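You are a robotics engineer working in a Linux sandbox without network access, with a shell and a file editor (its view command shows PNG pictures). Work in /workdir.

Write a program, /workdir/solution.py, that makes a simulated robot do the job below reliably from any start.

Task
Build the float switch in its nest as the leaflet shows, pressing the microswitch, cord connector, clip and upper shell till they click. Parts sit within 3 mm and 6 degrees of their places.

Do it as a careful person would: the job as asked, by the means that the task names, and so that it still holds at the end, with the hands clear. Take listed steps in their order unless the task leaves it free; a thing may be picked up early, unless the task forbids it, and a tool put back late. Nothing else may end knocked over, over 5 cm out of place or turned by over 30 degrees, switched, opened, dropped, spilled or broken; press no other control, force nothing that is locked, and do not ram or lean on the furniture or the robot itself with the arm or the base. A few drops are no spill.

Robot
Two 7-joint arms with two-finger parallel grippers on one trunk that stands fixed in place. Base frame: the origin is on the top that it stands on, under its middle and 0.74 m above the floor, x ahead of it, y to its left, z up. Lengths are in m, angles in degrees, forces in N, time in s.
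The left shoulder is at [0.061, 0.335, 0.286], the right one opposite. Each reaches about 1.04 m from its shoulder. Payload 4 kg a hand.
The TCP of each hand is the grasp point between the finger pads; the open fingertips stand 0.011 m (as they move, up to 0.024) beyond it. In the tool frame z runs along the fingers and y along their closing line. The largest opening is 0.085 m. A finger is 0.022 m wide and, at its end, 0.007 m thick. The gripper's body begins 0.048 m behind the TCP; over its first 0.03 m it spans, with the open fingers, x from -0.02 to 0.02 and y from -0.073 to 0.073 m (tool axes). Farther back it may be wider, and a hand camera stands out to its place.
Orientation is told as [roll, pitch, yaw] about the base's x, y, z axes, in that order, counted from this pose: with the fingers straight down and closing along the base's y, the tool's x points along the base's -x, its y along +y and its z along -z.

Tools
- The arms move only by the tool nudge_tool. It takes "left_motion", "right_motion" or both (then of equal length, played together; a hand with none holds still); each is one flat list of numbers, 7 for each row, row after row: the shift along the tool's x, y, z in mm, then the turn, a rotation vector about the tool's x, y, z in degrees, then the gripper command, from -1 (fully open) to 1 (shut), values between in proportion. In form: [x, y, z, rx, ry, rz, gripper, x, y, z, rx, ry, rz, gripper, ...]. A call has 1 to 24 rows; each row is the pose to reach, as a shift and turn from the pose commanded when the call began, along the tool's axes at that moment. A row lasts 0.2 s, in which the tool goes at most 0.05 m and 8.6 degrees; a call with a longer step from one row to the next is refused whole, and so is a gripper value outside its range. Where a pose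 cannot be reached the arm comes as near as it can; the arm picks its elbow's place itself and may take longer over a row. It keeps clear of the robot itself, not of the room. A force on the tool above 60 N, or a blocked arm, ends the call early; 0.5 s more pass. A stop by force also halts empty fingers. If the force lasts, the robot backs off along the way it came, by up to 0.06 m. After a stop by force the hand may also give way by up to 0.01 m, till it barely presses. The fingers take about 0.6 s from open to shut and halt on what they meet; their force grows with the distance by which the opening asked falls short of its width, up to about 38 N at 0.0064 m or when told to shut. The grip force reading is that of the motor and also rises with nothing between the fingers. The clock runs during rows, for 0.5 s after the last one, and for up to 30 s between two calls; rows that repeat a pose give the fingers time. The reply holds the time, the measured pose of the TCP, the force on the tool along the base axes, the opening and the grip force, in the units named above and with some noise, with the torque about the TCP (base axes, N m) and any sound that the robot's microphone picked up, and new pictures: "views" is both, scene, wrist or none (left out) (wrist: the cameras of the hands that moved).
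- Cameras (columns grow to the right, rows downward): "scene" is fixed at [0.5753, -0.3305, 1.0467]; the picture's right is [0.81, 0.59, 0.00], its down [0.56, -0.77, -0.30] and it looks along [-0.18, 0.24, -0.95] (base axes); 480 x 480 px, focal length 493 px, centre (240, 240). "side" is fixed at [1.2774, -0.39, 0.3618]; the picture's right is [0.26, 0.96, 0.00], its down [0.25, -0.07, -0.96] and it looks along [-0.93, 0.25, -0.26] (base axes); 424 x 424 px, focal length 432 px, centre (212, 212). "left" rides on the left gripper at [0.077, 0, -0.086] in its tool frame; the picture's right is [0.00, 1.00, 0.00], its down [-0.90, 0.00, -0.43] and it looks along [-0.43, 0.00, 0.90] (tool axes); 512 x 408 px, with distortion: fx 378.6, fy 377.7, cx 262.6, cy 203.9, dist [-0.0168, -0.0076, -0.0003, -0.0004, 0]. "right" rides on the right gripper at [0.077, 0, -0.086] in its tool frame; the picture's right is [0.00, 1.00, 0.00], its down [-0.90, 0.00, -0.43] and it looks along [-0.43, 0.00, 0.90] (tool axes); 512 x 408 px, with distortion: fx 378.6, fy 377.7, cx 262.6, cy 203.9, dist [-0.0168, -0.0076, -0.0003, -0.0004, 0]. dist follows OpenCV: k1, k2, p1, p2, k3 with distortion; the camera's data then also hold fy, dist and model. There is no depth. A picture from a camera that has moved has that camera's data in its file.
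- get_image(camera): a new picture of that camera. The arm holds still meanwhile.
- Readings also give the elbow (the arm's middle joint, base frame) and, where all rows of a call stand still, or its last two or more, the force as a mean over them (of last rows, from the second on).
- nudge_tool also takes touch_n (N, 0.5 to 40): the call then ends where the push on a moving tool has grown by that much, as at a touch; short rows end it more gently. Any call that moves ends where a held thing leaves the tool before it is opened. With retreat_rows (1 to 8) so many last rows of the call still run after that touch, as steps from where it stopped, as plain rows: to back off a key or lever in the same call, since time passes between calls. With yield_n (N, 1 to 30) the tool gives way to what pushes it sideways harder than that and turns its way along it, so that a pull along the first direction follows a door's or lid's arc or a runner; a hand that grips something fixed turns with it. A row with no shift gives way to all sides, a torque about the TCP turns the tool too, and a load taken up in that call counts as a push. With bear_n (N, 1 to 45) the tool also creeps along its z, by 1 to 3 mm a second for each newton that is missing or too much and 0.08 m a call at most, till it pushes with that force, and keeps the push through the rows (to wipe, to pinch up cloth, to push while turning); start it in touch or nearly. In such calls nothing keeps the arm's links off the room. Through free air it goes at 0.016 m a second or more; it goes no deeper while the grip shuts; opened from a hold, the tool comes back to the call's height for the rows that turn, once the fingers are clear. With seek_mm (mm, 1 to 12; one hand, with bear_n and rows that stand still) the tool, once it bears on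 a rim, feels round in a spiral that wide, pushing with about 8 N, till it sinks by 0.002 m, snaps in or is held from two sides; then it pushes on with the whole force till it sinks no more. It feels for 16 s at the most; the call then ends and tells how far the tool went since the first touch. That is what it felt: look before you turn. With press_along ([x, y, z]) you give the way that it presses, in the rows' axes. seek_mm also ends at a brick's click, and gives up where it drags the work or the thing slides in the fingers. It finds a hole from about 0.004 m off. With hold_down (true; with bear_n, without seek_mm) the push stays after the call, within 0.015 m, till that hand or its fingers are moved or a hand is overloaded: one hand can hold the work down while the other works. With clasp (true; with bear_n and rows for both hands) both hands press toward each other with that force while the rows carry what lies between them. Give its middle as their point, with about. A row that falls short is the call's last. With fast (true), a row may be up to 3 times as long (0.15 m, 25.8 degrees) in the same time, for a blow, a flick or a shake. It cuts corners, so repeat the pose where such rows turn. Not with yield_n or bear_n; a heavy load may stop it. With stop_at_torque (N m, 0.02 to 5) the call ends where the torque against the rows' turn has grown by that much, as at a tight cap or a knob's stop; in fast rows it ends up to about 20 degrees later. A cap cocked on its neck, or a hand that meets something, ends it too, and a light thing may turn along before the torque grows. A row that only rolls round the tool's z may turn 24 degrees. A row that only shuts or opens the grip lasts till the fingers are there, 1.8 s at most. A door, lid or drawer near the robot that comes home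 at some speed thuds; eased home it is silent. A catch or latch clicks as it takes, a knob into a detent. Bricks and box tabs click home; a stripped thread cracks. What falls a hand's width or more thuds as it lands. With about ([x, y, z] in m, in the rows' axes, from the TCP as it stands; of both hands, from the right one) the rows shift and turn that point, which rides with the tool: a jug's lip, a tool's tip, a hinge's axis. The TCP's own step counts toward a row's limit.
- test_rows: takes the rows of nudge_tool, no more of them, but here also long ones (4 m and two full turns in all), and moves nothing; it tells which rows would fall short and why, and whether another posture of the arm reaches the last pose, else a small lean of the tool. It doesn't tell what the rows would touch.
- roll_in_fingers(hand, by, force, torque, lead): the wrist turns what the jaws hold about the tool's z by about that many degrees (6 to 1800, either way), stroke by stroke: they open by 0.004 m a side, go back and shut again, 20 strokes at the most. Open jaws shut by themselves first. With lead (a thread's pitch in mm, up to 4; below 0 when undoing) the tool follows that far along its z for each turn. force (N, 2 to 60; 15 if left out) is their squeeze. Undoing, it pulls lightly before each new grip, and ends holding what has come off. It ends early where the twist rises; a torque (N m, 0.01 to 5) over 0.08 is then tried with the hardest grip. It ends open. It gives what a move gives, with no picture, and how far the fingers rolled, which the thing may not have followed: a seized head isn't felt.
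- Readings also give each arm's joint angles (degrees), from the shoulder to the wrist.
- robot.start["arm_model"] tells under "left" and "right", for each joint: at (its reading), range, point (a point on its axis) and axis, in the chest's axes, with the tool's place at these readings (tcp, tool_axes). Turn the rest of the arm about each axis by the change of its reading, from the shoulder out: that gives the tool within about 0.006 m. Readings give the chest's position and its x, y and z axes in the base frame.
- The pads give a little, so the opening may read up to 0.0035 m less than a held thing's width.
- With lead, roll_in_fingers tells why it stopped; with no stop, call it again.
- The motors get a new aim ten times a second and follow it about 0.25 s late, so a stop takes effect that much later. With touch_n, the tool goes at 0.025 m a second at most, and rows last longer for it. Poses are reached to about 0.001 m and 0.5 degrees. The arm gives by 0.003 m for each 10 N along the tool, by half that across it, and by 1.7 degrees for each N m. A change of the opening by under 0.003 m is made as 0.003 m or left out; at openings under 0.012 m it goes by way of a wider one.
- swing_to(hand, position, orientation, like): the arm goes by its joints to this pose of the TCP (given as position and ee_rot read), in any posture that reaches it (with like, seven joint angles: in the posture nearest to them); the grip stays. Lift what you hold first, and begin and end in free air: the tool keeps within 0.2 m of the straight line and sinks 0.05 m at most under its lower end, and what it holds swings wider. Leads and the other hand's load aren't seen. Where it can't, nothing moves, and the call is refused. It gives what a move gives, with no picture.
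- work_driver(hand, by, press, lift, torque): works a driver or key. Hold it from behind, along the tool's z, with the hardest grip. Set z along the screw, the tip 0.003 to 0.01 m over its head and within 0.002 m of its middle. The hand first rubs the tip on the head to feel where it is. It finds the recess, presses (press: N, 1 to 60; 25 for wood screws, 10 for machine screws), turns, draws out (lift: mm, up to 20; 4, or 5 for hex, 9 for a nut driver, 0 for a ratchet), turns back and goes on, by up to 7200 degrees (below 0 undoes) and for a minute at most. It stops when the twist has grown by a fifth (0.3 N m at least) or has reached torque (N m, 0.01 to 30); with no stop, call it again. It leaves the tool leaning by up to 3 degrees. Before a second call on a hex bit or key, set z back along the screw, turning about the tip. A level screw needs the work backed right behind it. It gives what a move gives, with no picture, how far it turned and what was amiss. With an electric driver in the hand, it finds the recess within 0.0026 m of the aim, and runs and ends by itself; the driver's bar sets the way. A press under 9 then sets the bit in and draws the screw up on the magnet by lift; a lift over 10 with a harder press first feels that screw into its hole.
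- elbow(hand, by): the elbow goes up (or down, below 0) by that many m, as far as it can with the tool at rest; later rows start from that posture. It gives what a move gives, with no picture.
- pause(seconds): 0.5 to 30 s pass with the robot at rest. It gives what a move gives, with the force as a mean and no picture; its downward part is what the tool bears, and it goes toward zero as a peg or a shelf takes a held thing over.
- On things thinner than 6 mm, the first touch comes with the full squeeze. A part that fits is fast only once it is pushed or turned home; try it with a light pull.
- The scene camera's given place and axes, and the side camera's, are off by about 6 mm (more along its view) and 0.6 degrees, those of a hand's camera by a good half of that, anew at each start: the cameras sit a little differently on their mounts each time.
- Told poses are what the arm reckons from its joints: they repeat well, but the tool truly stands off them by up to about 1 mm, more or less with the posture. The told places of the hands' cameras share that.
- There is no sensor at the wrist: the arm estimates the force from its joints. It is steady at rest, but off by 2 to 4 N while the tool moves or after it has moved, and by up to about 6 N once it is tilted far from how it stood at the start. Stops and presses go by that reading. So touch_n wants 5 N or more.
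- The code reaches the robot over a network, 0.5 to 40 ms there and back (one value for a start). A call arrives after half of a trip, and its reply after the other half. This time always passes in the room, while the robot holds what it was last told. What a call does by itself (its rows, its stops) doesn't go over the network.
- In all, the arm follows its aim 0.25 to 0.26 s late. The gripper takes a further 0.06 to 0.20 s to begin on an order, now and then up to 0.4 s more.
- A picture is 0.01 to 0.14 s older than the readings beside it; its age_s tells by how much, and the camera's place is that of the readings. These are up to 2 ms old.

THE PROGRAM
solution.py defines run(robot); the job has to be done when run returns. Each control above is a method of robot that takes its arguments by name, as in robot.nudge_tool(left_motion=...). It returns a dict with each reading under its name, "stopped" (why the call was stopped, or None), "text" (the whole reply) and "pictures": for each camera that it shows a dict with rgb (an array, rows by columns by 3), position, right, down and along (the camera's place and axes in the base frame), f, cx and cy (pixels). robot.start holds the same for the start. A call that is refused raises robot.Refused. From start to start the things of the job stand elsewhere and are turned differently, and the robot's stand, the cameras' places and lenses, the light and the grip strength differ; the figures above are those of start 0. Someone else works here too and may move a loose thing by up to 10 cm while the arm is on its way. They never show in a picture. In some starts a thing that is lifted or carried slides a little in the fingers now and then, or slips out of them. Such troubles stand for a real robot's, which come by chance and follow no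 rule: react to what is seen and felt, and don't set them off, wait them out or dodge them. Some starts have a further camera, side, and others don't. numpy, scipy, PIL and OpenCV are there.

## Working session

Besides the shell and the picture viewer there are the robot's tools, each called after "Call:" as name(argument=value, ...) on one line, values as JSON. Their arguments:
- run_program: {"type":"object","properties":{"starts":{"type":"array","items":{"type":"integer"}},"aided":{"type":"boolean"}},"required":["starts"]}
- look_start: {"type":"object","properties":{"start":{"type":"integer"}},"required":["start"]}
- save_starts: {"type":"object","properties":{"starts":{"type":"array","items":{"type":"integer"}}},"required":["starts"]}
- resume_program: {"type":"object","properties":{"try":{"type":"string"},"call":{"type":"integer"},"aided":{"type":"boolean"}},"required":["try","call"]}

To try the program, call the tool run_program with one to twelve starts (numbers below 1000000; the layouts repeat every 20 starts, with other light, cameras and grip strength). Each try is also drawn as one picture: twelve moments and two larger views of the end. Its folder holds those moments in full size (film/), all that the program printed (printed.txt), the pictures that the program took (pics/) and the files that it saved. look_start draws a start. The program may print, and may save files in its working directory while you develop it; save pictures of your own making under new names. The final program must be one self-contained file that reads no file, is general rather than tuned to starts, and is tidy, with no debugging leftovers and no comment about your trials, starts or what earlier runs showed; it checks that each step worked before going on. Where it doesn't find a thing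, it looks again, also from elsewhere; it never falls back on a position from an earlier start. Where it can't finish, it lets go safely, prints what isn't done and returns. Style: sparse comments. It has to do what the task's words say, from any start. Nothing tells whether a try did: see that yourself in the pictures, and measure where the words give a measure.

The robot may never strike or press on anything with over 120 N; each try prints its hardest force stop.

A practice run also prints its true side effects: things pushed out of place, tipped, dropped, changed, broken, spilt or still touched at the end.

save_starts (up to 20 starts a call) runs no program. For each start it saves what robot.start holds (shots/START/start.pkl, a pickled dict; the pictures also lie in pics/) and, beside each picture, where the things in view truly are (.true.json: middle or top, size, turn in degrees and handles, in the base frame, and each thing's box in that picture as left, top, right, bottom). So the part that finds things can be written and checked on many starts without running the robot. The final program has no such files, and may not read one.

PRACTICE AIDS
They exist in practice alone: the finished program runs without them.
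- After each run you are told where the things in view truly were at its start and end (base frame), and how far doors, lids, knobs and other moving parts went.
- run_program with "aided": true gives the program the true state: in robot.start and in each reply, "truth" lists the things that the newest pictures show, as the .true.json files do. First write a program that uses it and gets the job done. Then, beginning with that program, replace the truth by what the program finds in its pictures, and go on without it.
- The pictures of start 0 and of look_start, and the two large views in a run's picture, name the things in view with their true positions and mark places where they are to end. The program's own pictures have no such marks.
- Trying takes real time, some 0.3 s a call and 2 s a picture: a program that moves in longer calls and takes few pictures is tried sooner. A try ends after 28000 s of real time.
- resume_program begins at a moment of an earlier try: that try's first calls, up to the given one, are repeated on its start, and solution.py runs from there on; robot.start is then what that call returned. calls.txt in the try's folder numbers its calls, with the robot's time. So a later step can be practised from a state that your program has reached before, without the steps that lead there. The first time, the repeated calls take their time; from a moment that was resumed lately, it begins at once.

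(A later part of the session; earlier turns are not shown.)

Call:
run_program(starts=[183,247,258,261,262,217,263,264,265,266,267,268])

```text
start 183: the program ran to its end; ended at 362 s after 243 calls; force stops 0; side effects: none; picture: runs/126_start183/film.png
truly, at the start (base frame, m): lower shell middle [0.366, -0.175, 0.009], turned -130.0 degrees; ball cage middle [0.321, -0.013, 0.008], turned -74.0 degrees; striker middle [0.319, 0.103, 0.01], turned -34.0 degrees; steel ball middle [0.739, 0.13, 0.01], turned -36.0 degrees; microswitch middle [0.38, -0.06, 0.005], turned 35.0 degrees; cord connector middle [0.524, -0.183, 0.008], turned 55.0 degrees; cage clip middle [0.537, 0.112, 0.008], turned 80.0 degrees; upper shell middle [0.639, 0.064, 0.014], turned 91.0 degrees; leaflet middle [0.592, 0.299, 0.133], turned -4.0 degrees
truly, at the end (base frame, m): lower shell middle [0.502, -0.05, 0.017], turned 0.0 degrees; ball cage middle [0.484, -0.05, 0.02], turned 0.0 degrees; striker middle [0.506, -0.05, 0.025], turned -1.0 degrees; steel ball middle [0.481, -0.049, 0.024], turned -37.0 degrees; microswitch middle [0.524, -0.05, 0.023], turned 0.0 degrees; cord connector middle [0.56, -0.05, 0.022], turned 0.0 degrees; cage clip middle [0.484, -0.05, 0.032], turned 0.0 degrees; upper shell middle [0.502, -0.05, 0.032], turned 0.0 degrees
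The float switch is built.
END sim time 361.9 calls 243 real 350

start 247: the program ran to its end; ended at 816 s after 411 calls; force stops 0; side effects: none; picture: runs/126_start247/film.png
truly, at the start (base frame, m): lower shell middle [0.163, 0.049, 0.009], turned 22.0 degrees; ball cage middle [0.17, -0.044, 0.008], turned 35.0 degrees; striker middle [0.189, -0.11, 0.01], turned 60.0 degrees; steel ball middle [0.422, 0.036, 0.01], turned 55.0 degrees; microswitch middle [0.099, 0.134, 0.005], turned -166.0 degrees; cord connector middle [0.385, -0.237, 0.008], turned -70.0 degrees; cage clip middle [0.121, -0.172, 0.008], turned 24.0 degrees; upper shell middle [0.435, -0.084, 0.014], turned -114.0 degrees; leaflet middle [0.639, -0.073, 0.133], turned -87.0 degrees
truly, at the end (base frame, m): lower shell middle [0.3, -0.052, 0.017], turned -90.0 degrees; ball cage middle [0.3, -0.035, 0.02], turned -90.0 degrees; striker middle [0.3, -0.057, 0.025], turned -91.0 degrees; steel ball middle [0.3, -0.032, 0.024], turned 44.0 degrees; microswitch middle [0.3, -0.075, 0.023], turned -90.0 degrees; cord connector middle [0.3, -0.11, 0.022], turned -90.0 degrees; cage clip middle [0.3, -0.035, 0.032], turned 90.0 degrees; upper shell middle [0.3, -0.052, 0.032], turned -90.0 degrees
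Trouble: the microswitch slipped out of the fingers
Trouble: the microswitch is not as it was seen
Trouble: the microswitch is not as it was seen
Trouble: the microswitch is not as it was seen
Trouble: something lies under the microswitch
Trouble: the microswitch slipped out of the fingers
The float switch is built.
END sim time 816.3 calls 408 real 748

start 258: the program ran to its end; ended at 601 s after 351 calls; force stops 0; side effects: none; picture: runs/126_start258/film.png
truly, at the start (base frame, m): lower shell middle [0.419, 0.093, 0.009], turned -31.0 degrees; ball cage middle [0.41, -0.291, 0.008], turned 68.0 degrees; striker middle [0.361, 0.008, 0.01], turned -75.0 degrees; steel ball middle [0.172, -0.244, 0.01], turned 33.0 degrees; microswitch middle [0.243, 0.118, 0.005], turned -42.0 degrees; cord connector middle [0.301, 0.019, 0.008], turned 66.0 degrees; cage clip middle [0.201, 0.056, 0.008], turned 124.0 degrees; upper shell middle [0.314, -0.427, 0.014], turned 11.0 degrees; leaflet middle [0.652, -0.092, 0.133], turned -84.0 degrees
truly, at the end (base frame, m): lower shell middle [0.3, -0.152, 0.017], turned -90.0 degrees; ball cage middle [0.299, -0.135, 0.02], turned -90.0 degrees; striker middle [0.299, -0.155, 0.025], turned -90.0 degrees; steel ball middle [0.299, -0.132, 0.024], turned -37.0 degrees; microswitch middle [0.3, -0.175, 0.023], turned -90.0 degrees; cord connector middle [0.3, -0.21, 0.022], turned -90.0 degrees; cage clip middle [0.299, -0.135, 0.032], turned 90.0 degrees; upper shell middle [0.3, -0.152, 0.032], turned -90.0 degrees
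Trouble: the ball cage slipped out of the fingers
Trouble: the ball cage is not as it was seen
Trouble: the ball cage is not as it was seen
The float switch is built.
END sim time 601.0 calls 351 real 569

start 261: the program ran to its end; ended at 385 s after 248 calls; force stops 0; side effects: none; picture: runs/126_start261/film.png
truly, at the start (base frame, m): lower shell middle [0.41, 0.081, 0.009], turned 147.0 degrees; ball cage middle [0.294, -0.182, 0.008], turned 87.0 degrees; striker middle [0.281, -0.077, 0.01], turned 38.0 degrees; steel ball middle [0.616, -0.081, 0.01], turned -126.0 degrees; microswitch middle [0.184, -0.176, 0.005], turned 151.0 degrees; cord connector middle [0.528, 0.001, 0.008], turned -111.0 degrees; cage clip middle [0.734, -0.087, 0.008], turned 59.0 degrees; upper shell middle [0.399, -0.247, 0.014], turned 166.0 degrees; leaflet middle [0.417, 0.258, 0.133], turned 3.0 degrees
truly, at the end (base frame, m): lower shell middle [0.452, -0.1, 0.017], turned 0.0 degrees; ball cage middle [0.434, -0.1, 0.02], turned 0.0 degrees; striker middle [0.455, -0.1, 0.025], turned 0.0 degrees; steel ball middle [0.432, -0.1, 0.024], turned -126.0 degrees; microswitch middle [0.474, -0.1, 0.023], turned 0.0 degrees; cord connector middle [0.51, -0.1, 0.022], turned -1.0 degrees; cage clip middle [0.434, -0.1, 0.032], turned 0.0 degrees; upper shell middle [0.452, -0.1, 0.032], turned 0.0 degrees
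The float switch is built.
END sim time 384.8 calls 248 real 369

start 262: the program ran to its end; ended at 357 s after 252 calls; force stops 0; side effects: none; picture: runs/126_start262/film.png
truly, at the start (base frame, m): lower shell middle [0.35, -0.112, 0.009], turned -92.0 degrees; ball cage middle [0.387, 0.141, 0.008], turned -87.0 degrees; striker middle [0.209, 0.006, 0.01], turned -44.0 degrees; steel ball middle [0.564, 0.045, 0.01], turned -83.0 degrees; microswitch middle [0.273, -0.054, 0.005], turned 0.0 degrees; cord connector middle [0.524, 0.041, 0.008], turned -58.0 degrees; cage clip middle [0.723, 0.064, 0.008], turned -30.0 degrees; upper shell middle [0.7, -0.053, 0.014], turned 21.0 degrees; leaflet middle [0.498, 0.31, 0.133], turned -5.0 degrees
truly, at the end (base frame, m): lower shell middle [0.502, -0.05, 0.017], turned 0.0 degrees; ball cage middle [0.485, -0.05, 0.02], turned 0.0 degrees; striker middle [0.506, -0.05, 0.025], turned -1.0 degrees; steel ball middle [0.482, -0.051, 0.024], turned -84.0 degrees; microswitch middle [0.524, -0.05, 0.023], turned 0.0 degrees; cord connector middle [0.56, -0.05, 0.022], turned 0.0 degrees; cage clip middle [0.485, -0.05, 0.032], turned -1.0 degrees; upper shell middle [0.502, -0.05, 0.032], turned 0.0 degrees
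The float switch is built.
END sim time 357.2 calls 252 real 353

start 217: the program ran to its end; ended at 625 s after 348 calls; force stops 0; side effects: none; picture: runs/126_start217/film.png
truly, at the start (base frame, m): lower shell middle [0.237, -0.215, 0.009], turned -153.0 degrees; ball cage middle [0.228, -0.037, 0.008], turned 174.0 degrees; striker middle [0.246, 0.037, 0.01], turned 39.0 degrees; steel ball middle [0.603, -0.134, 0.01], turned -58.0 degrees; microswitch middle [0.188, 0.02, 0.005], turned 32.0 degrees; cord connector middle [0.335, -0.267, 0.008], turned -166.0 degrees; cage clip middle [0.464, -0.175, 0.008], turned -143.0 degrees; upper shell middle [0.488, 0.031, 0.014], turned -61.0 degrees; leaflet middle [0.425, 0.257, 0.133], turned -8.0 degrees
truly, at the end (base frame, m): lower shell middle [0.402, -0.1, 0.017], turned 0.0 degrees; ball cage middle [0.384, -0.1, 0.02], turned 0.0 degrees; striker middle [0.405, -0.099, 0.025], turned 0.0 degrees; steel ball middle [0.381, -0.1, 0.024], turned -17.0 degrees; microswitch middle [0.424, -0.1, 0.023], turned 0.0 degrees; cord connector middle [0.46, -0.1, 0.022], turned 0.0 degrees; cage clip middle [0.384, -0.1, 0.032], turned -180.0 degrees; upper shell middle [0.402, -0.1, 0.032], turned 0.0 degrees
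Trouble: the microswitch is not as it was seen
Trouble: the ball cage slipped out of the fingers
The float switch is built.
END sim time 624.8 calls 348 real 579

start 263: the program ran to its end; ended at 363 s after 247 calls; force stops 0; side effects: none; picture: runs/126_start263/film.png
truly, at the start (base frame, m): lower shell middle [0.366, -0.175, 0.009], turned -130.0 degrees; ball cage middle [0.321, -0.013, 0.008], turned -74.0 degrees; striker middle [0.319, 0.103, 0.01], turned -34.0 degrees; steel ball middle [0.739, 0.13, 0.01], turned -36.0 degrees; microswitch middle [0.38, -0.06, 0.005], turned 35.0 degrees; cord connector middle [0.524, -0.183, 0.008], turned 55.0 degrees; cage clip middle [0.537, 0.112, 0.008], turned 80.0 degrees; upper shell middle [0.639, 0.064, 0.014], turned 91.0 degrees; leaflet middle [0.592, 0.299, 0.133], turned -4.0 degrees
truly, at the end (base frame, m): lower shell middle [0.502, -0.05, 0.017], turned 0.0 degrees; ball cage middle [0.486, -0.05, 0.02], turned 0.0 degrees; striker middle [0.506, -0.049, 0.025], turned 1.0 degrees; steel ball middle [0.481, -0.05, 0.024], turned -77.0 degrees; microswitch middle [0.525, -0.05, 0.023], turned 0.0 degrees; cord connector middle [0.56, -0.05, 0.022], turned -1.0 degrees; cage clip middle [0.486, -0.05, 0.032], turned 0.0 degrees; upper shell middle [0.502, -0.05, 0.032], turned 0.0 degrees
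The float switch is built.
END sim time 362.9 calls 247 real 357

start 264: the program ran to its end; ended at 513 s after 320 calls; force stops 0; side effects: none; picture: runs/126_start264/film.png
truly, at the start (base frame, m): lower shell middle [0.324, -0.122, 0.009], turned -131.0 degrees; ball cage middle [0.33, 0.086, 0.008], turned 59.0 degrees; striker middle [0.371, -0.033, 0.01], turned -122.0 degrees; steel ball middle [0.641, -0.205, 0.01], turned -66.0 degrees; microswitch middle [0.496, -0.167, 0.005], turned 162.0 degrees; cord connector middle [0.553, -0.14, 0.008], turned 41.0 degrees; cage clip middle [0.668, 0.072, 0.008], turned 80.0 degrees; upper shell middle [0.414, 0.084, 0.014], turned -93.0 degrees; leaflet middle [0.404, 0.276, 0.133], turned -6.0 degrees
truly, at the end (base frame, m): lower shell middle [0.502, -0.05, 0.017], turned 1.0 degrees; ball cage middle [0.485, -0.05, 0.02], turned 0.0 degrees; striker middle [0.506, -0.05, 0.025], turned 0.0 degrees; steel ball middle [0.482, -0.05, 0.024], turned -24.0 degrees; microswitch middle [0.524, -0.05, 0.023], turned 1.0 degrees; cord connector middle [0.56, -0.05, 0.022], turned 1.0 degrees; cage clip middle [0.485, -0.05, 0.032], turned 0.0 degrees; upper shell middle [0.502, -0.05, 0.032], turned 1.0 degrees
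Trouble: the lower shell slipped out of the fingers
The float switch is built.
END sim time 512.7 calls 320 real 492

start 265: the program ran to its end; ended at 709 s after 402 calls; force stops 0; side effects: none; picture: runs/126_start265/film.png
truly, at the start (base frame, m): lower shell middle [0.007, -0.187, 0.009], turned 12.0 degrees; ball cage middle [0.406, -0.355, 0.008], turned 54.0 degrees; striker middle [0.128, -0.214, 0.01], turned 89.0 degrees; steel ball middle [0.228, -0.368, 0.01], turned -153.0 degrees; microswitch middle [0.268, -0.091, 0.005], turned -126.0 degrees; cord connector middle [0.501, -0.311, 0.008], turned 19.0 degrees; cage clip middle [0.365, -0.154, 0.008], turned 108.0 degrees; upper shell middle [0.296, -0.534, 0.014], turned 110.0 degrees; leaflet middle [0.544, -0.04, 0.133], turned -53.0 degrees
truly, at the end (base frame, m): lower shell middle [0.284, -0.284, 0.017], turned -45.0 degrees; ball cage middle [0.272, -0.271, 0.02], turned -45.0 degrees; striker middle [0.287, -0.287, 0.025], turned -45.0 degrees; steel ball middle [0.27, -0.269, 0.024], turned 137.0 degrees; microswitch middle [0.3, -0.3, 0.023], turned -45.0 degrees; cord connector middle [0.325, -0.325, 0.022], turned -44.0 degrees; cage clip middle [0.272, -0.271, 0.032], turned 135.0 degrees; upper shell middle [0.284, -0.284, 0.032], turned -45.0 degrees
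Trouble: the striker does not sit in its place
Trouble: the upper shell is not as it was seen
The float switch is built.
END sim time 708.9 calls 402 real 617

start 266: the program ran to its end; ended at 947 s after 516 calls; force stops 0; side effects: none; picture: runs/126_start266/film.png
truly, at the start (base frame, m): lower shell middle [0.236, 0.009, 0.009], turned -178.0 degrees; ball cage middle [0.338, -0.026, 0.008], turned -172.0 degrees; striker middle [0.258, -0.158, 0.01], turned -166.0 degrees; steel ball middle [0.606, 0.062, 0.01], turned -115.0 degrees; microswitch middle [0.328, 0.138, 0.005], turned 106.0 degrees; cord connector middle [0.605, -0.143, 0.008], turned -152.0 degrees; cage clip middle [0.399, -0.219, 0.008], turned 163.0 degrees; upper shell middle [0.809, -0.122, 0.014], turned -49.0 degrees; leaflet middle [0.594, 0.275, 0.133], turned 19.0 degrees
truly, at the end (base frame, m): lower shell middle [0.502, -0.05, 0.017], turned 0.0 degrees; ball cage middle [0.484, -0.05, 0.02], turned 0.0 degrees; striker middle [0.505, -0.05, 0.025], turned 0.0 degrees; steel ball middle [0.483, -0.05, 0.024], turned -114.0 degrees; microswitch middle [0.524, -0.05, 0.023], turned 0.0 degrees; cord connector middle [0.56, -0.05, 0.022], turned 0.0 degrees; cage clip middle [0.484, -0.05, 0.032], turned 180.0 degrees; upper shell middle [0.502, -0.05, 0.032], turned 0.0 degrees
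Trouble: the cord connector slipped out of the fingers
TROUBLE no click cord connector
Trouble: the upper shell does not go in
The float switch is built.
END sim time 947.1 calls 516 real 904

start 267: the program ran to its end; ended at 487 s after 310 calls; force stops 0; side effects: none; picture: runs/126_start267/film.png
truly, at the start (base frame, m): lower shell middle [0.163, 0.049, 0.009], turned 22.0 degrees; ball cage middle [0.17, -0.044, 0.008], turned 35.0 degrees; striker middle [0.189, -0.11, 0.01], turned 60.0 degrees; steel ball middle [0.422, 0.036, 0.01], turned 54.0 degrees; microswitch middle [0.099, 0.134, 0.005], turned -166.0 degrees; cord connector middle [0.385, -0.237, 0.008], turned -70.0 degrees; cage clip middle [0.121, -0.172, 0.008], turned 24.0 degrees; upper shell middle [0.435, -0.084, 0.014], turned -114.0 degrees; leaflet middle [0.639, -0.073, 0.133], turned -87.0 degrees
truly, at the end (base frame, m): lower shell middle [0.3, -0.053, 0.017], turned -90.0 degrees; ball cage middle [0.3, -0.036, 0.02], turned -90.0 degrees; striker middle [0.301, -0.056, 0.025], turned -90.0 degrees; steel ball middle [0.3, -0.032, 0.024], turned 12.0 degrees; microswitch middle [0.3, -0.075, 0.023], turned -90.0 degrees; cord connector middle [0.3, -0.111, 0.022], turned -90.0 degrees; cage clip middle [0.3, -0.036, 0.032], turned 90.0 degrees; upper shell middle [0.3, -0.053, 0.032], turned -90.0 degrees
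Trouble: the steel ball slipped out of the fingers
The float switch is built.
END sim time 487.4 calls 310 real 467

start 268: the program ran to its end; ended at 394 s after 248 calls; force stops 0; side effects: none; picture: runs/126_start268/film.png
truly, at the start (base frame, m): lower shell middle [0.147, -0.121, 0.009], turned -99.0 degrees; ball cage middle [0.419, 0.028, 0.008], turned 77.0 degrees; striker middle [0.272, -0.134, 0.01], turned 108.0 degrees; steel ball middle [0.472, -0.055, 0.01], turned -112.0 degrees; microswitch middle [0.081, -0.164, 0.005], turned -112.0 degrees; cord connector middle [0.31, 0.033, 0.008], turned 69.0 degrees; cage clip middle [0.508, 0.067, 0.008], turned 62.0 degrees; upper shell middle [0.406, -0.206, 0.014], turned -16.0 degrees; leaflet middle [0.42, 0.278, 0.133], turned 11.0 degrees
truly, at the end (base frame, m): lower shell middle [0.302, -0.05, 0.017], turned 0.0 degrees; ball cage middle [0.284, -0.05, 0.02], turned 0.0 degrees; striker middle [0.305, -0.049, 0.025], turned 0.0 degrees; steel ball middle [0.281, -0.049, 0.024], turned -112.0 degrees; microswitch middle [0.324, -0.05, 0.023], turned 0.0 degrees; cord connector middle [0.36, -0.05, 0.022], turned 0.0 degrees; cage clip middle [0.284, -0.05, 0.032], turned 0.0 degrees; upper shell middle [0.302, -0.05, 0.032], turned 0.0 degrees
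The float switch is built.
END sim time 393.7 calls 248 real 361
```

```bash
cd /workdir && rm -rf src_126 && cp -r src src_126 && for d in runs/126_*; do echo -n "$d: "; awk '/===== upper shell/{f=1} f' $d/notes.txt | grep "^down" | sed 's/.*proud//' | tr '\n' ' '; echo; done; awk '/===== upper shell/{f=1} f' runs/126_start266/notes.txt | grep -E "^(=====|down|SLID|gripped|track|TROUBLE|built)" | cut -c1-140
```

```text
runs/126_start183:  0.349 
runs/126_start217:  2.473 
runs/126_start247:  1.774 
runs/126_start258:  2.426 
runs/126_start261:  2.06 
runs/126_start262:  2.756 
runs/126_start263:  1.854 
runs/126_start264:  8.125  7.616  4.312  8.319  4.035  3.853  2.241 
runs/126_start265:  5.521  2.239 
runs/126_start266:  4.446  4.204  3.961  7.02  7.106  5.689  4.291  6.025  5.641  6.052  2.146 
runs/126_start267:  9.511  9.466  3.59  9.354  2.539 
runs/126_start268:  1.87 
===== upper shell 667.8 359
track (809.7 -124.2 0.5 | 0.0 0.0 -49.7) 0.938
track (809.9 -124.1 0.4 | 0.0 -0.0 -49.6) 0.896
gripped (809.2 -125.2 0.1 | 0.3 -0.1 -49.7) 0.82 width 0.059 in hand (0.1 -0.9 -1.0 | 0.0 -0.1 -0.1)
===== upper shell 708.6 375
track (710.8 -45.5 0.3 | 0.0 -0.0 -0.0) 0.924
track (710.4 -45.2 0.6 | 0.0 -0.0 -0.1) 0.884
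gripped (710.3 -45.1 0.7 | -0.0 -0.0 -0.3) 0.78 width 0.057 in hand (0.4 -0.2 -0.4 | -0.2 0.1 -0.4)
SLID (1.8 -0.1 0.3 | 0.0 -1.8 0.0) kept 0.235 free 0.588 px 3.773 
SLID (-0.3 0.1 -0.1 | 0.0 -0.2 0.0) kept 0.46 free 0.624 px 1.32 
down (0.1 0.3 4.1 | -0.1 -0.4 -0.1) [-2.   1.1  1.3] proud 4.446
down (-0.0 0.3 3.6 | -0.2 -0.6 -0.2) [-2.3 -1.5  6.6] proud 4.204
down (0.1 0.4 3.6 | -0.1 -0.4 -0.1) [-0.4  0.8  2.5] proud 3.961
SLID (0.5 -0.2 -0.4 | 0.1 -1.2 -0.0) kept 0.595 free 0.661 px 1.314 
down (0.6 0.3 5.2 | -0.2 -2.0 -0.1) [-0.6  0.9  1.6] proud 7.02
SLID (0.1 0.3 1.4 | -0.1 -1.1 0.0) kept 0.558 free 0.651 px 2.298 
down (-0.4 0.5 5.6 | -0.4 -1.6 0.3) [-0.9  0.2  0.6] proud 7.106
down (0.4 0.8 5.2 | 0.1 -0.6 0.1) [-1.4  0.1  0.6] proud 5.689
SLID (0.6 -0.3 -0.4 | 0.2 -2.4 -0.0) kept 0.523 free 0.637 px 1.567 
SLID (-0.3 0.3 1.0 | -0.3 0.3 0.1) kept 0.56 free 0.64 px 2.15 
down (-0.1 0.6 4.2 | -0.1 -0.1 0.0) [-0.1  0.8  2.7] proud 4.291
down (0.5 -0.5 5.7 | 0.1 -0.3 0.0) [-2.7  1.1  1. ] proud 6.025
SLID (0.5 -0.3 -0.6 | 0.4 -1.5 -0.1) kept 0.578 free 0.663 px 1.796 
down (0.1 0.3 5.3 | -0.0 -0.4 -0.1) [-2.2  0.2  1.1] proud 5.641
SLID (0.5 0.2 1.8 | -0.4 -2.2 0.1) kept 0.315 free 0.639 px 2.627 
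down (-0.2 0.8 4.1 | -0.3 -2.2 -0.0) [-3.1  0.2  8.6] proud 6.052
TROUBLE Trouble('the upper shell does not go in') 869.4 472
===== upper shell 869.4 472
===== upper shell 882.2 479
track (518.5 -187.0 0.3 | -0.0 -0.0 1.9) 0.959
track (518.5 -187.0 0.5 | -0.0 -0.0 1.8) 0.939
gripped (518.4 -186.9 0.5 | 0.0 -0.0 1.7) 0.871 width 0.057 in hand (-0.1 -0.0 -0.6 | 0.1 -0.1 -0.1)
down (-0.4 -0.3 2.0 | -0.1 -0.1 -0.3) [-1.1 -0.2  2.8] proud 2.146
built upper shell (-0.3 -0.2 2.0 | 0.1 -0.7 -0.0) 0.951 
```

```bash
cd /workdir && awk '/===== upper shell/{exit} {print}' runs/126_start266/notes.txt | awk '/===== cord connector/{f=1} f' | grep -E "^(=====|down|SLID|gripped|TROUBLE|built|astray |push|press|nest moved|grasp|   \[)" | cut -c1-190 | head -90
```

```text
===== cord connector 121.6 81
grasp (0, 0) True right width 0.016 lie None
gripped (605.9 -144.3 0.1 | -0.0 -0.0 -151.6) 0.383 width 0.016 in hand (-0.2 0.0 -0.0 | -0.2 -0.1 -0.0)
   [swing_to t=141.2] stopped (right hand): the held thing left the tool; the commanded pose is now the measured one
TROUBLE Trouble('the cord connector slipped out of the fingers') 141.2 94
===== cord connector 141.2 94
nest moved (-0.5 -0.0 0.7 | -0.0 -0.0 0.0) 0.79 / lower shell (0.6 0.3 0.0 | -0.0 -0.0 0.1) 0.66
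built cord connector (0.4 -0.3 0.0 | -0.8 -0.2 -1.2) 0.203 
astray cord connector score 5.047 share 0.327 [646.8 -76.1   8.6] yaw -173.131 lean 104.163 
astray took 19.895 views 97 99
astray cord connector score 7.692 share 0.461 [647.5 -74.    9.8] yaw -171.26 lean 100.997 
astray took 18.815 views 104 106
grasp (42, 0) False right width 0.03 lie 0.0
gripped (646.7 -67.6 8.6 | -78.5 -2.9 -169.7) 0.31 width 0.03 in hand (0.3 0.9 -1.3 | 0.0 -0.8 0.1)
===== cord connector 246.6 127
astray cord connector score 6.134 share 0.448 [638.8 -44.8   7.6] yaw -91.661 lean 0.005 
astray took 19.596 views 129 131
grasp (0, 0) True right width 0.016 lie None
gripped (639.1 -44.5 -0.3 | -0.0 -0.0 -92.3) 0.555 width 0.016 in hand (-0.4 -0.0 0.2 | -0.1 -0.1 -0.2)
SLID (-0.3 0.0 -1.9 | 0.0 -0.3 -0.0) kept 0.319 free 0.654 px 3.181 
nest moved (0.6 -0.2 -0.3 | 0.0 -0.0 0.1) 0.59 / lower shell (0.6 0.4 -0.0 | 0.0 0.0 -0.1) 0.39
nest moved (0.5 0.1 -0.4 | -0.0 0.0 0.0) 0.64 / lower shell (0.3 0.4 0.0 | -0.0 0.0 -0.0) 0.63
down (-0.5 -0.2 -0.3 | 0.0 0.2 0.0) [-0.3  0.9  1.8] proud -0.28
nest moved (0.0 0.0 0.0 | -0.0 -0.0 -0.0) 0.62 / lower shell (0.4 0.4 -0.0 | 0.0 -0.0 -0.1) 0.52
built cord connector (0.6 -0.0 0.4 | -0.0 0.6 -0.1) 0.635 
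   [nudge_tool t=313.3] stopped in row 14 (right hand): the force on the tool changed by as much as was asked; the commanded pose now lies on the row's line, as far along as the tool got
press touch (-1.3 0.2 0.7 | -0.1 -0.1 0.1) [0.7 0.8 0.9]
push 0.01 [-1.5 -0.6 15.8] (-2.5 0.2 0.8 | 0.2 0.2 -0.0)
push 0.013 [-1.5 -0.4 18.9] (-2.7 0.3 0.8 | 0.3 0.4 -0.0)
push 0.016 [-1.4 -0.3 24.7] (-2.8 0.3 0.8 | 0.4 0.6 0.0)
push 0.019 [-1.5 -1.5 29.3] (-2.9 0.3 0.8 | 0.4 0.7 0.1)
push 0.022 [-1.2 -1.3 33.7] (-3.0 0.4 0.8 | 0.5 1.0 0.1)
push 0.025 [-0.8 -1.3 37.5] (-3.2 0.6 0.7 | 0.6 1.2 0.1)
push 0.028 [-2.1 -1.3 42.5] (-3.2 0.6 0.7 | 0.7 1.3 0.1)
push 0.031 [-2.4 -1.6 46.9] (-3.3 0.7 0.7 | 0.8 1.5 0.1)
push 0.034 [-1.8 -1.5 51.2] (-3.5 0.7 0.7 | 0.9 1.7 0.1)
push 0.037 [-1.9 -2.5 55.5] (-3.6 0.7 0.8 | 0.9 1.9 0.1)
nest moved (-0.1 -0.1 -0.1 | -0.0 -0.0 0.0) 0.65 / lower shell (0.4 0.4 -0.0 | -0.0 -0.0 0.2) 0.58
built cord connector (0.9 -0.1 1.0 | -0.2 0.3 -0.1) 0.628 
TROUBLE no click cord connector
grasp (0, 0) False right width 0.016 lie 180.0
gripped (561.4 -50.7 30.3 | -180.0 0.3 -0.1) 0.634 width 0.016 in hand (0.4 -0.0 -0.9 | 0.0 -0.3 0.1)
===== cord connector 350.4 183
nest moved (-0.5 -0.3 -0.4 | 0.0 -0.0 -0.1) 0.57 / lower shell (0.4 0.5 0.0 | -0.0 0.0 0.2) 0.57
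built cord connector (-0.3 0.3 -0.1 | 0.4 0.5 0.5) 0.214 
astray cord connector score 6.959 share 0.455 [541.7  51.1   8. ] yaw 0.093 lean 179.998 
astray took 17.649 views 185 187
grasp (48, 0) False right width 0.029 lie 90.004
gripped (540.7 50.7 16.2 | -179.9 -0.1 -0.2) 0.255 width 0.03 in hand (0.3 -0.1 0.2 | 0.1 -0.1 0.5)
===== cord connector 410.7 206
astray cord connector score 5.42 share 0.372 [494.6  52.    7.7] yaw 89.096 lean 90.0 
astray took 16.463 views 208 210
grasp (30, 0) False right width 0.029 lie 0.0
gripped (486.6 51.5 7.6 | 89.7 -0.0 88.7) 0.408 width 0.03 in hand (0.3 0.5 -0.4 | -0.0 0.1 -0.1)
===== cord connector 471.0 228
astray cord connector score 9.825 share 0.606 [517.5  52.6   7.7] yaw 89.77 lean 0.002 
astray took 6.325 views 231 233
grasp (0, 0) True left width 0.016 lie None
gripped (517.1 51.6 -0.4 | -0.0 0.2 90.0) 0.699 width 0.016 in hand (-0.0 0.0 -0.1 | 0.2 0.3 0.0)
SLID (0.1 -0.0 -1.0 | 0.0 -1.4 0.0) kept 0.387 free 0.817 px 3.154 
nest moved (0.0 1.9 0.5 | 0.0 -0.0 0.3) 0.85 / lower shell (0.4 0.1 0.1 | 0.0 -0.0 0.1) 0.83
nest moved (-0.1 -0.3 -0.2 | 0.0 -0.0 -0.0) 0.97 / lower shell (0.3 0.2 0.1 | -0.0 -0.0 0.0) 0.81
down (0.2 -0.5 1.0 | -0.0 -0.1 0.2) [-0.7 -1.   0.5] proud 0.98
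nest moved (0.0 0.0 0.1 | 0.0 -0.0 -0.0) 0.97 / lower shell (-0.3 -0.0 0.0 | 0.0 0.0 -0.3) 0.81
built cord connector (0.4 -0.1 1.8 | 0.0 -0.2 0.4) 0.858 
press touch (0.5 -0.0 -0.7 | 0.2 -0.3 -0.0) [ 0.1 -0.1  4.9]
push 0.01 [ 0.8 -0.2 11.8] (1.0 0.3 -0.5 | 0.5 -0.7 -0.0)
push 0.013 [ 1.2  0.1 15.8] (1.1 0.4 -0.3 | 0.6 -0.8 -0.1)
push 0.016 [ 1.2  0.4 19.2] (1.2 0.3 -0.1 | 0.7 -1.0 -0.1)
   [nudge_tool t=532.2] heard: snap
push 0.019 [ 2.5  0.1 22.2] (1.1 0.2 0.8 | 0.8 -1.2 -0.1)
===== ball cage 536.7 264
grasp (0, 0) True left width 0.027 lie None
gripped (338.1 -25.8 0.2 | 0.0 0.1 -171.6) 0.679 width 0.027 in hand (-0.1 -0.0 -0.0 | -0.0 -0.2 0.0)
nest moved (-0.3 0.3 -0.1 | 0.0 -0.0 0.0) 0.92 / lower shell (-0.3 -0.1 0.0 | -0.0 0.0 -0.1) 0.82
nest moved (-0.0 -0.3 -0.1 | 0.0 -0.0 -0.0) 0.96 / lower shell (-0.3 -0.1 0.1 | 0.0 -0.0 -0.1) 0.82
   [nudge_tool t=567.7] stopped in row 24 (left hand): the force on the tool changed by as much as was asked; the commanded pose now lies on the row's line, as far along as the tool got
SLID (0.4 0.0 -1.6 | 0.1 -0.3 0.0) kept 0.478 free 0.724 px 4.008 
down (0.6 -0.5 0.4 | 0.1 -0.2 0.2) [ 0.6 -1.7  0.2] proud 0.478
nest moved (-0.0 0.0 -0.2 | 0.0 -0.0 0.0) 0.93 / lower shell (-0.2 -0.2 0.1 | -0.0 0.0 0.0) 0.80 / ball cage (0.3 -0.3 0.0 | 0.0 0.0 0.1) 0.79
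built ball cage (0.2 -0.2 0.1 | 0.3 0.4 0.1) 0.799 
===== striker 570.3 286
grasp (0, 0) True left width 0.018 lie None
gripped (258.9 -156.8 -0.3 | -0.1 0.5 -165.4) 0.739 width 0.018 in hand (0.0 -0.1 -0.6 | -0.2 0.3 0.2)
nest moved (0.0 0.1 0.2 | 0.0 -0.0 0.0) 0.93 / lower shell (-0.2 -0.2 0.0 | 0.0 0.0 0.0) 0.79 / ball cage (0.3 -0.3 0.0 | 0.0 0.0 -0.0) 0.76
nest moved (-0.1 0.0 -0.1 | 0.0 -0.0 0.0) 0.94 / lower shell (-0.1 -0.2 0.0 | -0.0 -0.0 -0.0) 0.79 / ball cage (0.3 -0.4 0.0 | 0.0 0.0 0.1) 0.66
down (0.6 -0.4 0.2 | -0.0 0.2 -0.1) [ 0.4 -0.8  2.5] proud 0.217
nest moved (0.1 -0.1 0.2 | 0.0 -0.0 -0.0) 0.93 / lower shell (-0.2 -0.2 0.0 | -0.0 -0.0 -0.0) 0.80 / ball cage (0.3 -0.5 0.0 | 0.0 0.0 0.2) 0.83
built striker (0.4 -0.3 0.2 | 0.1 0.3 -0.5) 0.778 
===== steel ball 606.4 308
```

```bash
cd /workdir; ls; ls src; wc -l src/*.py solution.py; cat tools/build.py
```

```text
cache
pics
runs
shots
solution.py
src
src_009
src_014
src_020
src_022
src_025
src_030
src_036
src_037
src_038
src_039
src_040
src_041
src_042
src_043
src_046
src_056
src_064
src_065
src_087
src_097
src_101
src_105
src_122
src_123
src_126
start0
tools
view
10_head.py
20_mesh.py
25_parts.py
30_view.py
35_chart.py
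40_arm.py
50_cell.py
60_build.py
    82 src/10_head.py
   143 src/20_mesh.py
   175 src/25_parts.py
   288 src/30_view.py
    96 src/35_chart.py
   354 src/40_arm.py
   436 src/50_cell.py
   455 src/60_build.py
  2094 solution.py
  4123 total
import glob,sys,re
src=''.join(open(f).read() for f in sorted(glob.glob('/workdir/src/*.py')))
if 'final' in sys.argv:
    src=''.join(l for l in src.splitlines(True) if not l.rstrip().endswith('# dbg'))
else:
    src+=open('/workdir/tools/dbg.py').read()
    for f in sys.argv[1:]: src+=open(f).read()
compile(src,'solution.py','exec')
open('/workdir/solution.py','w').write(src); print(len(src.splitlines()),'lines')
```

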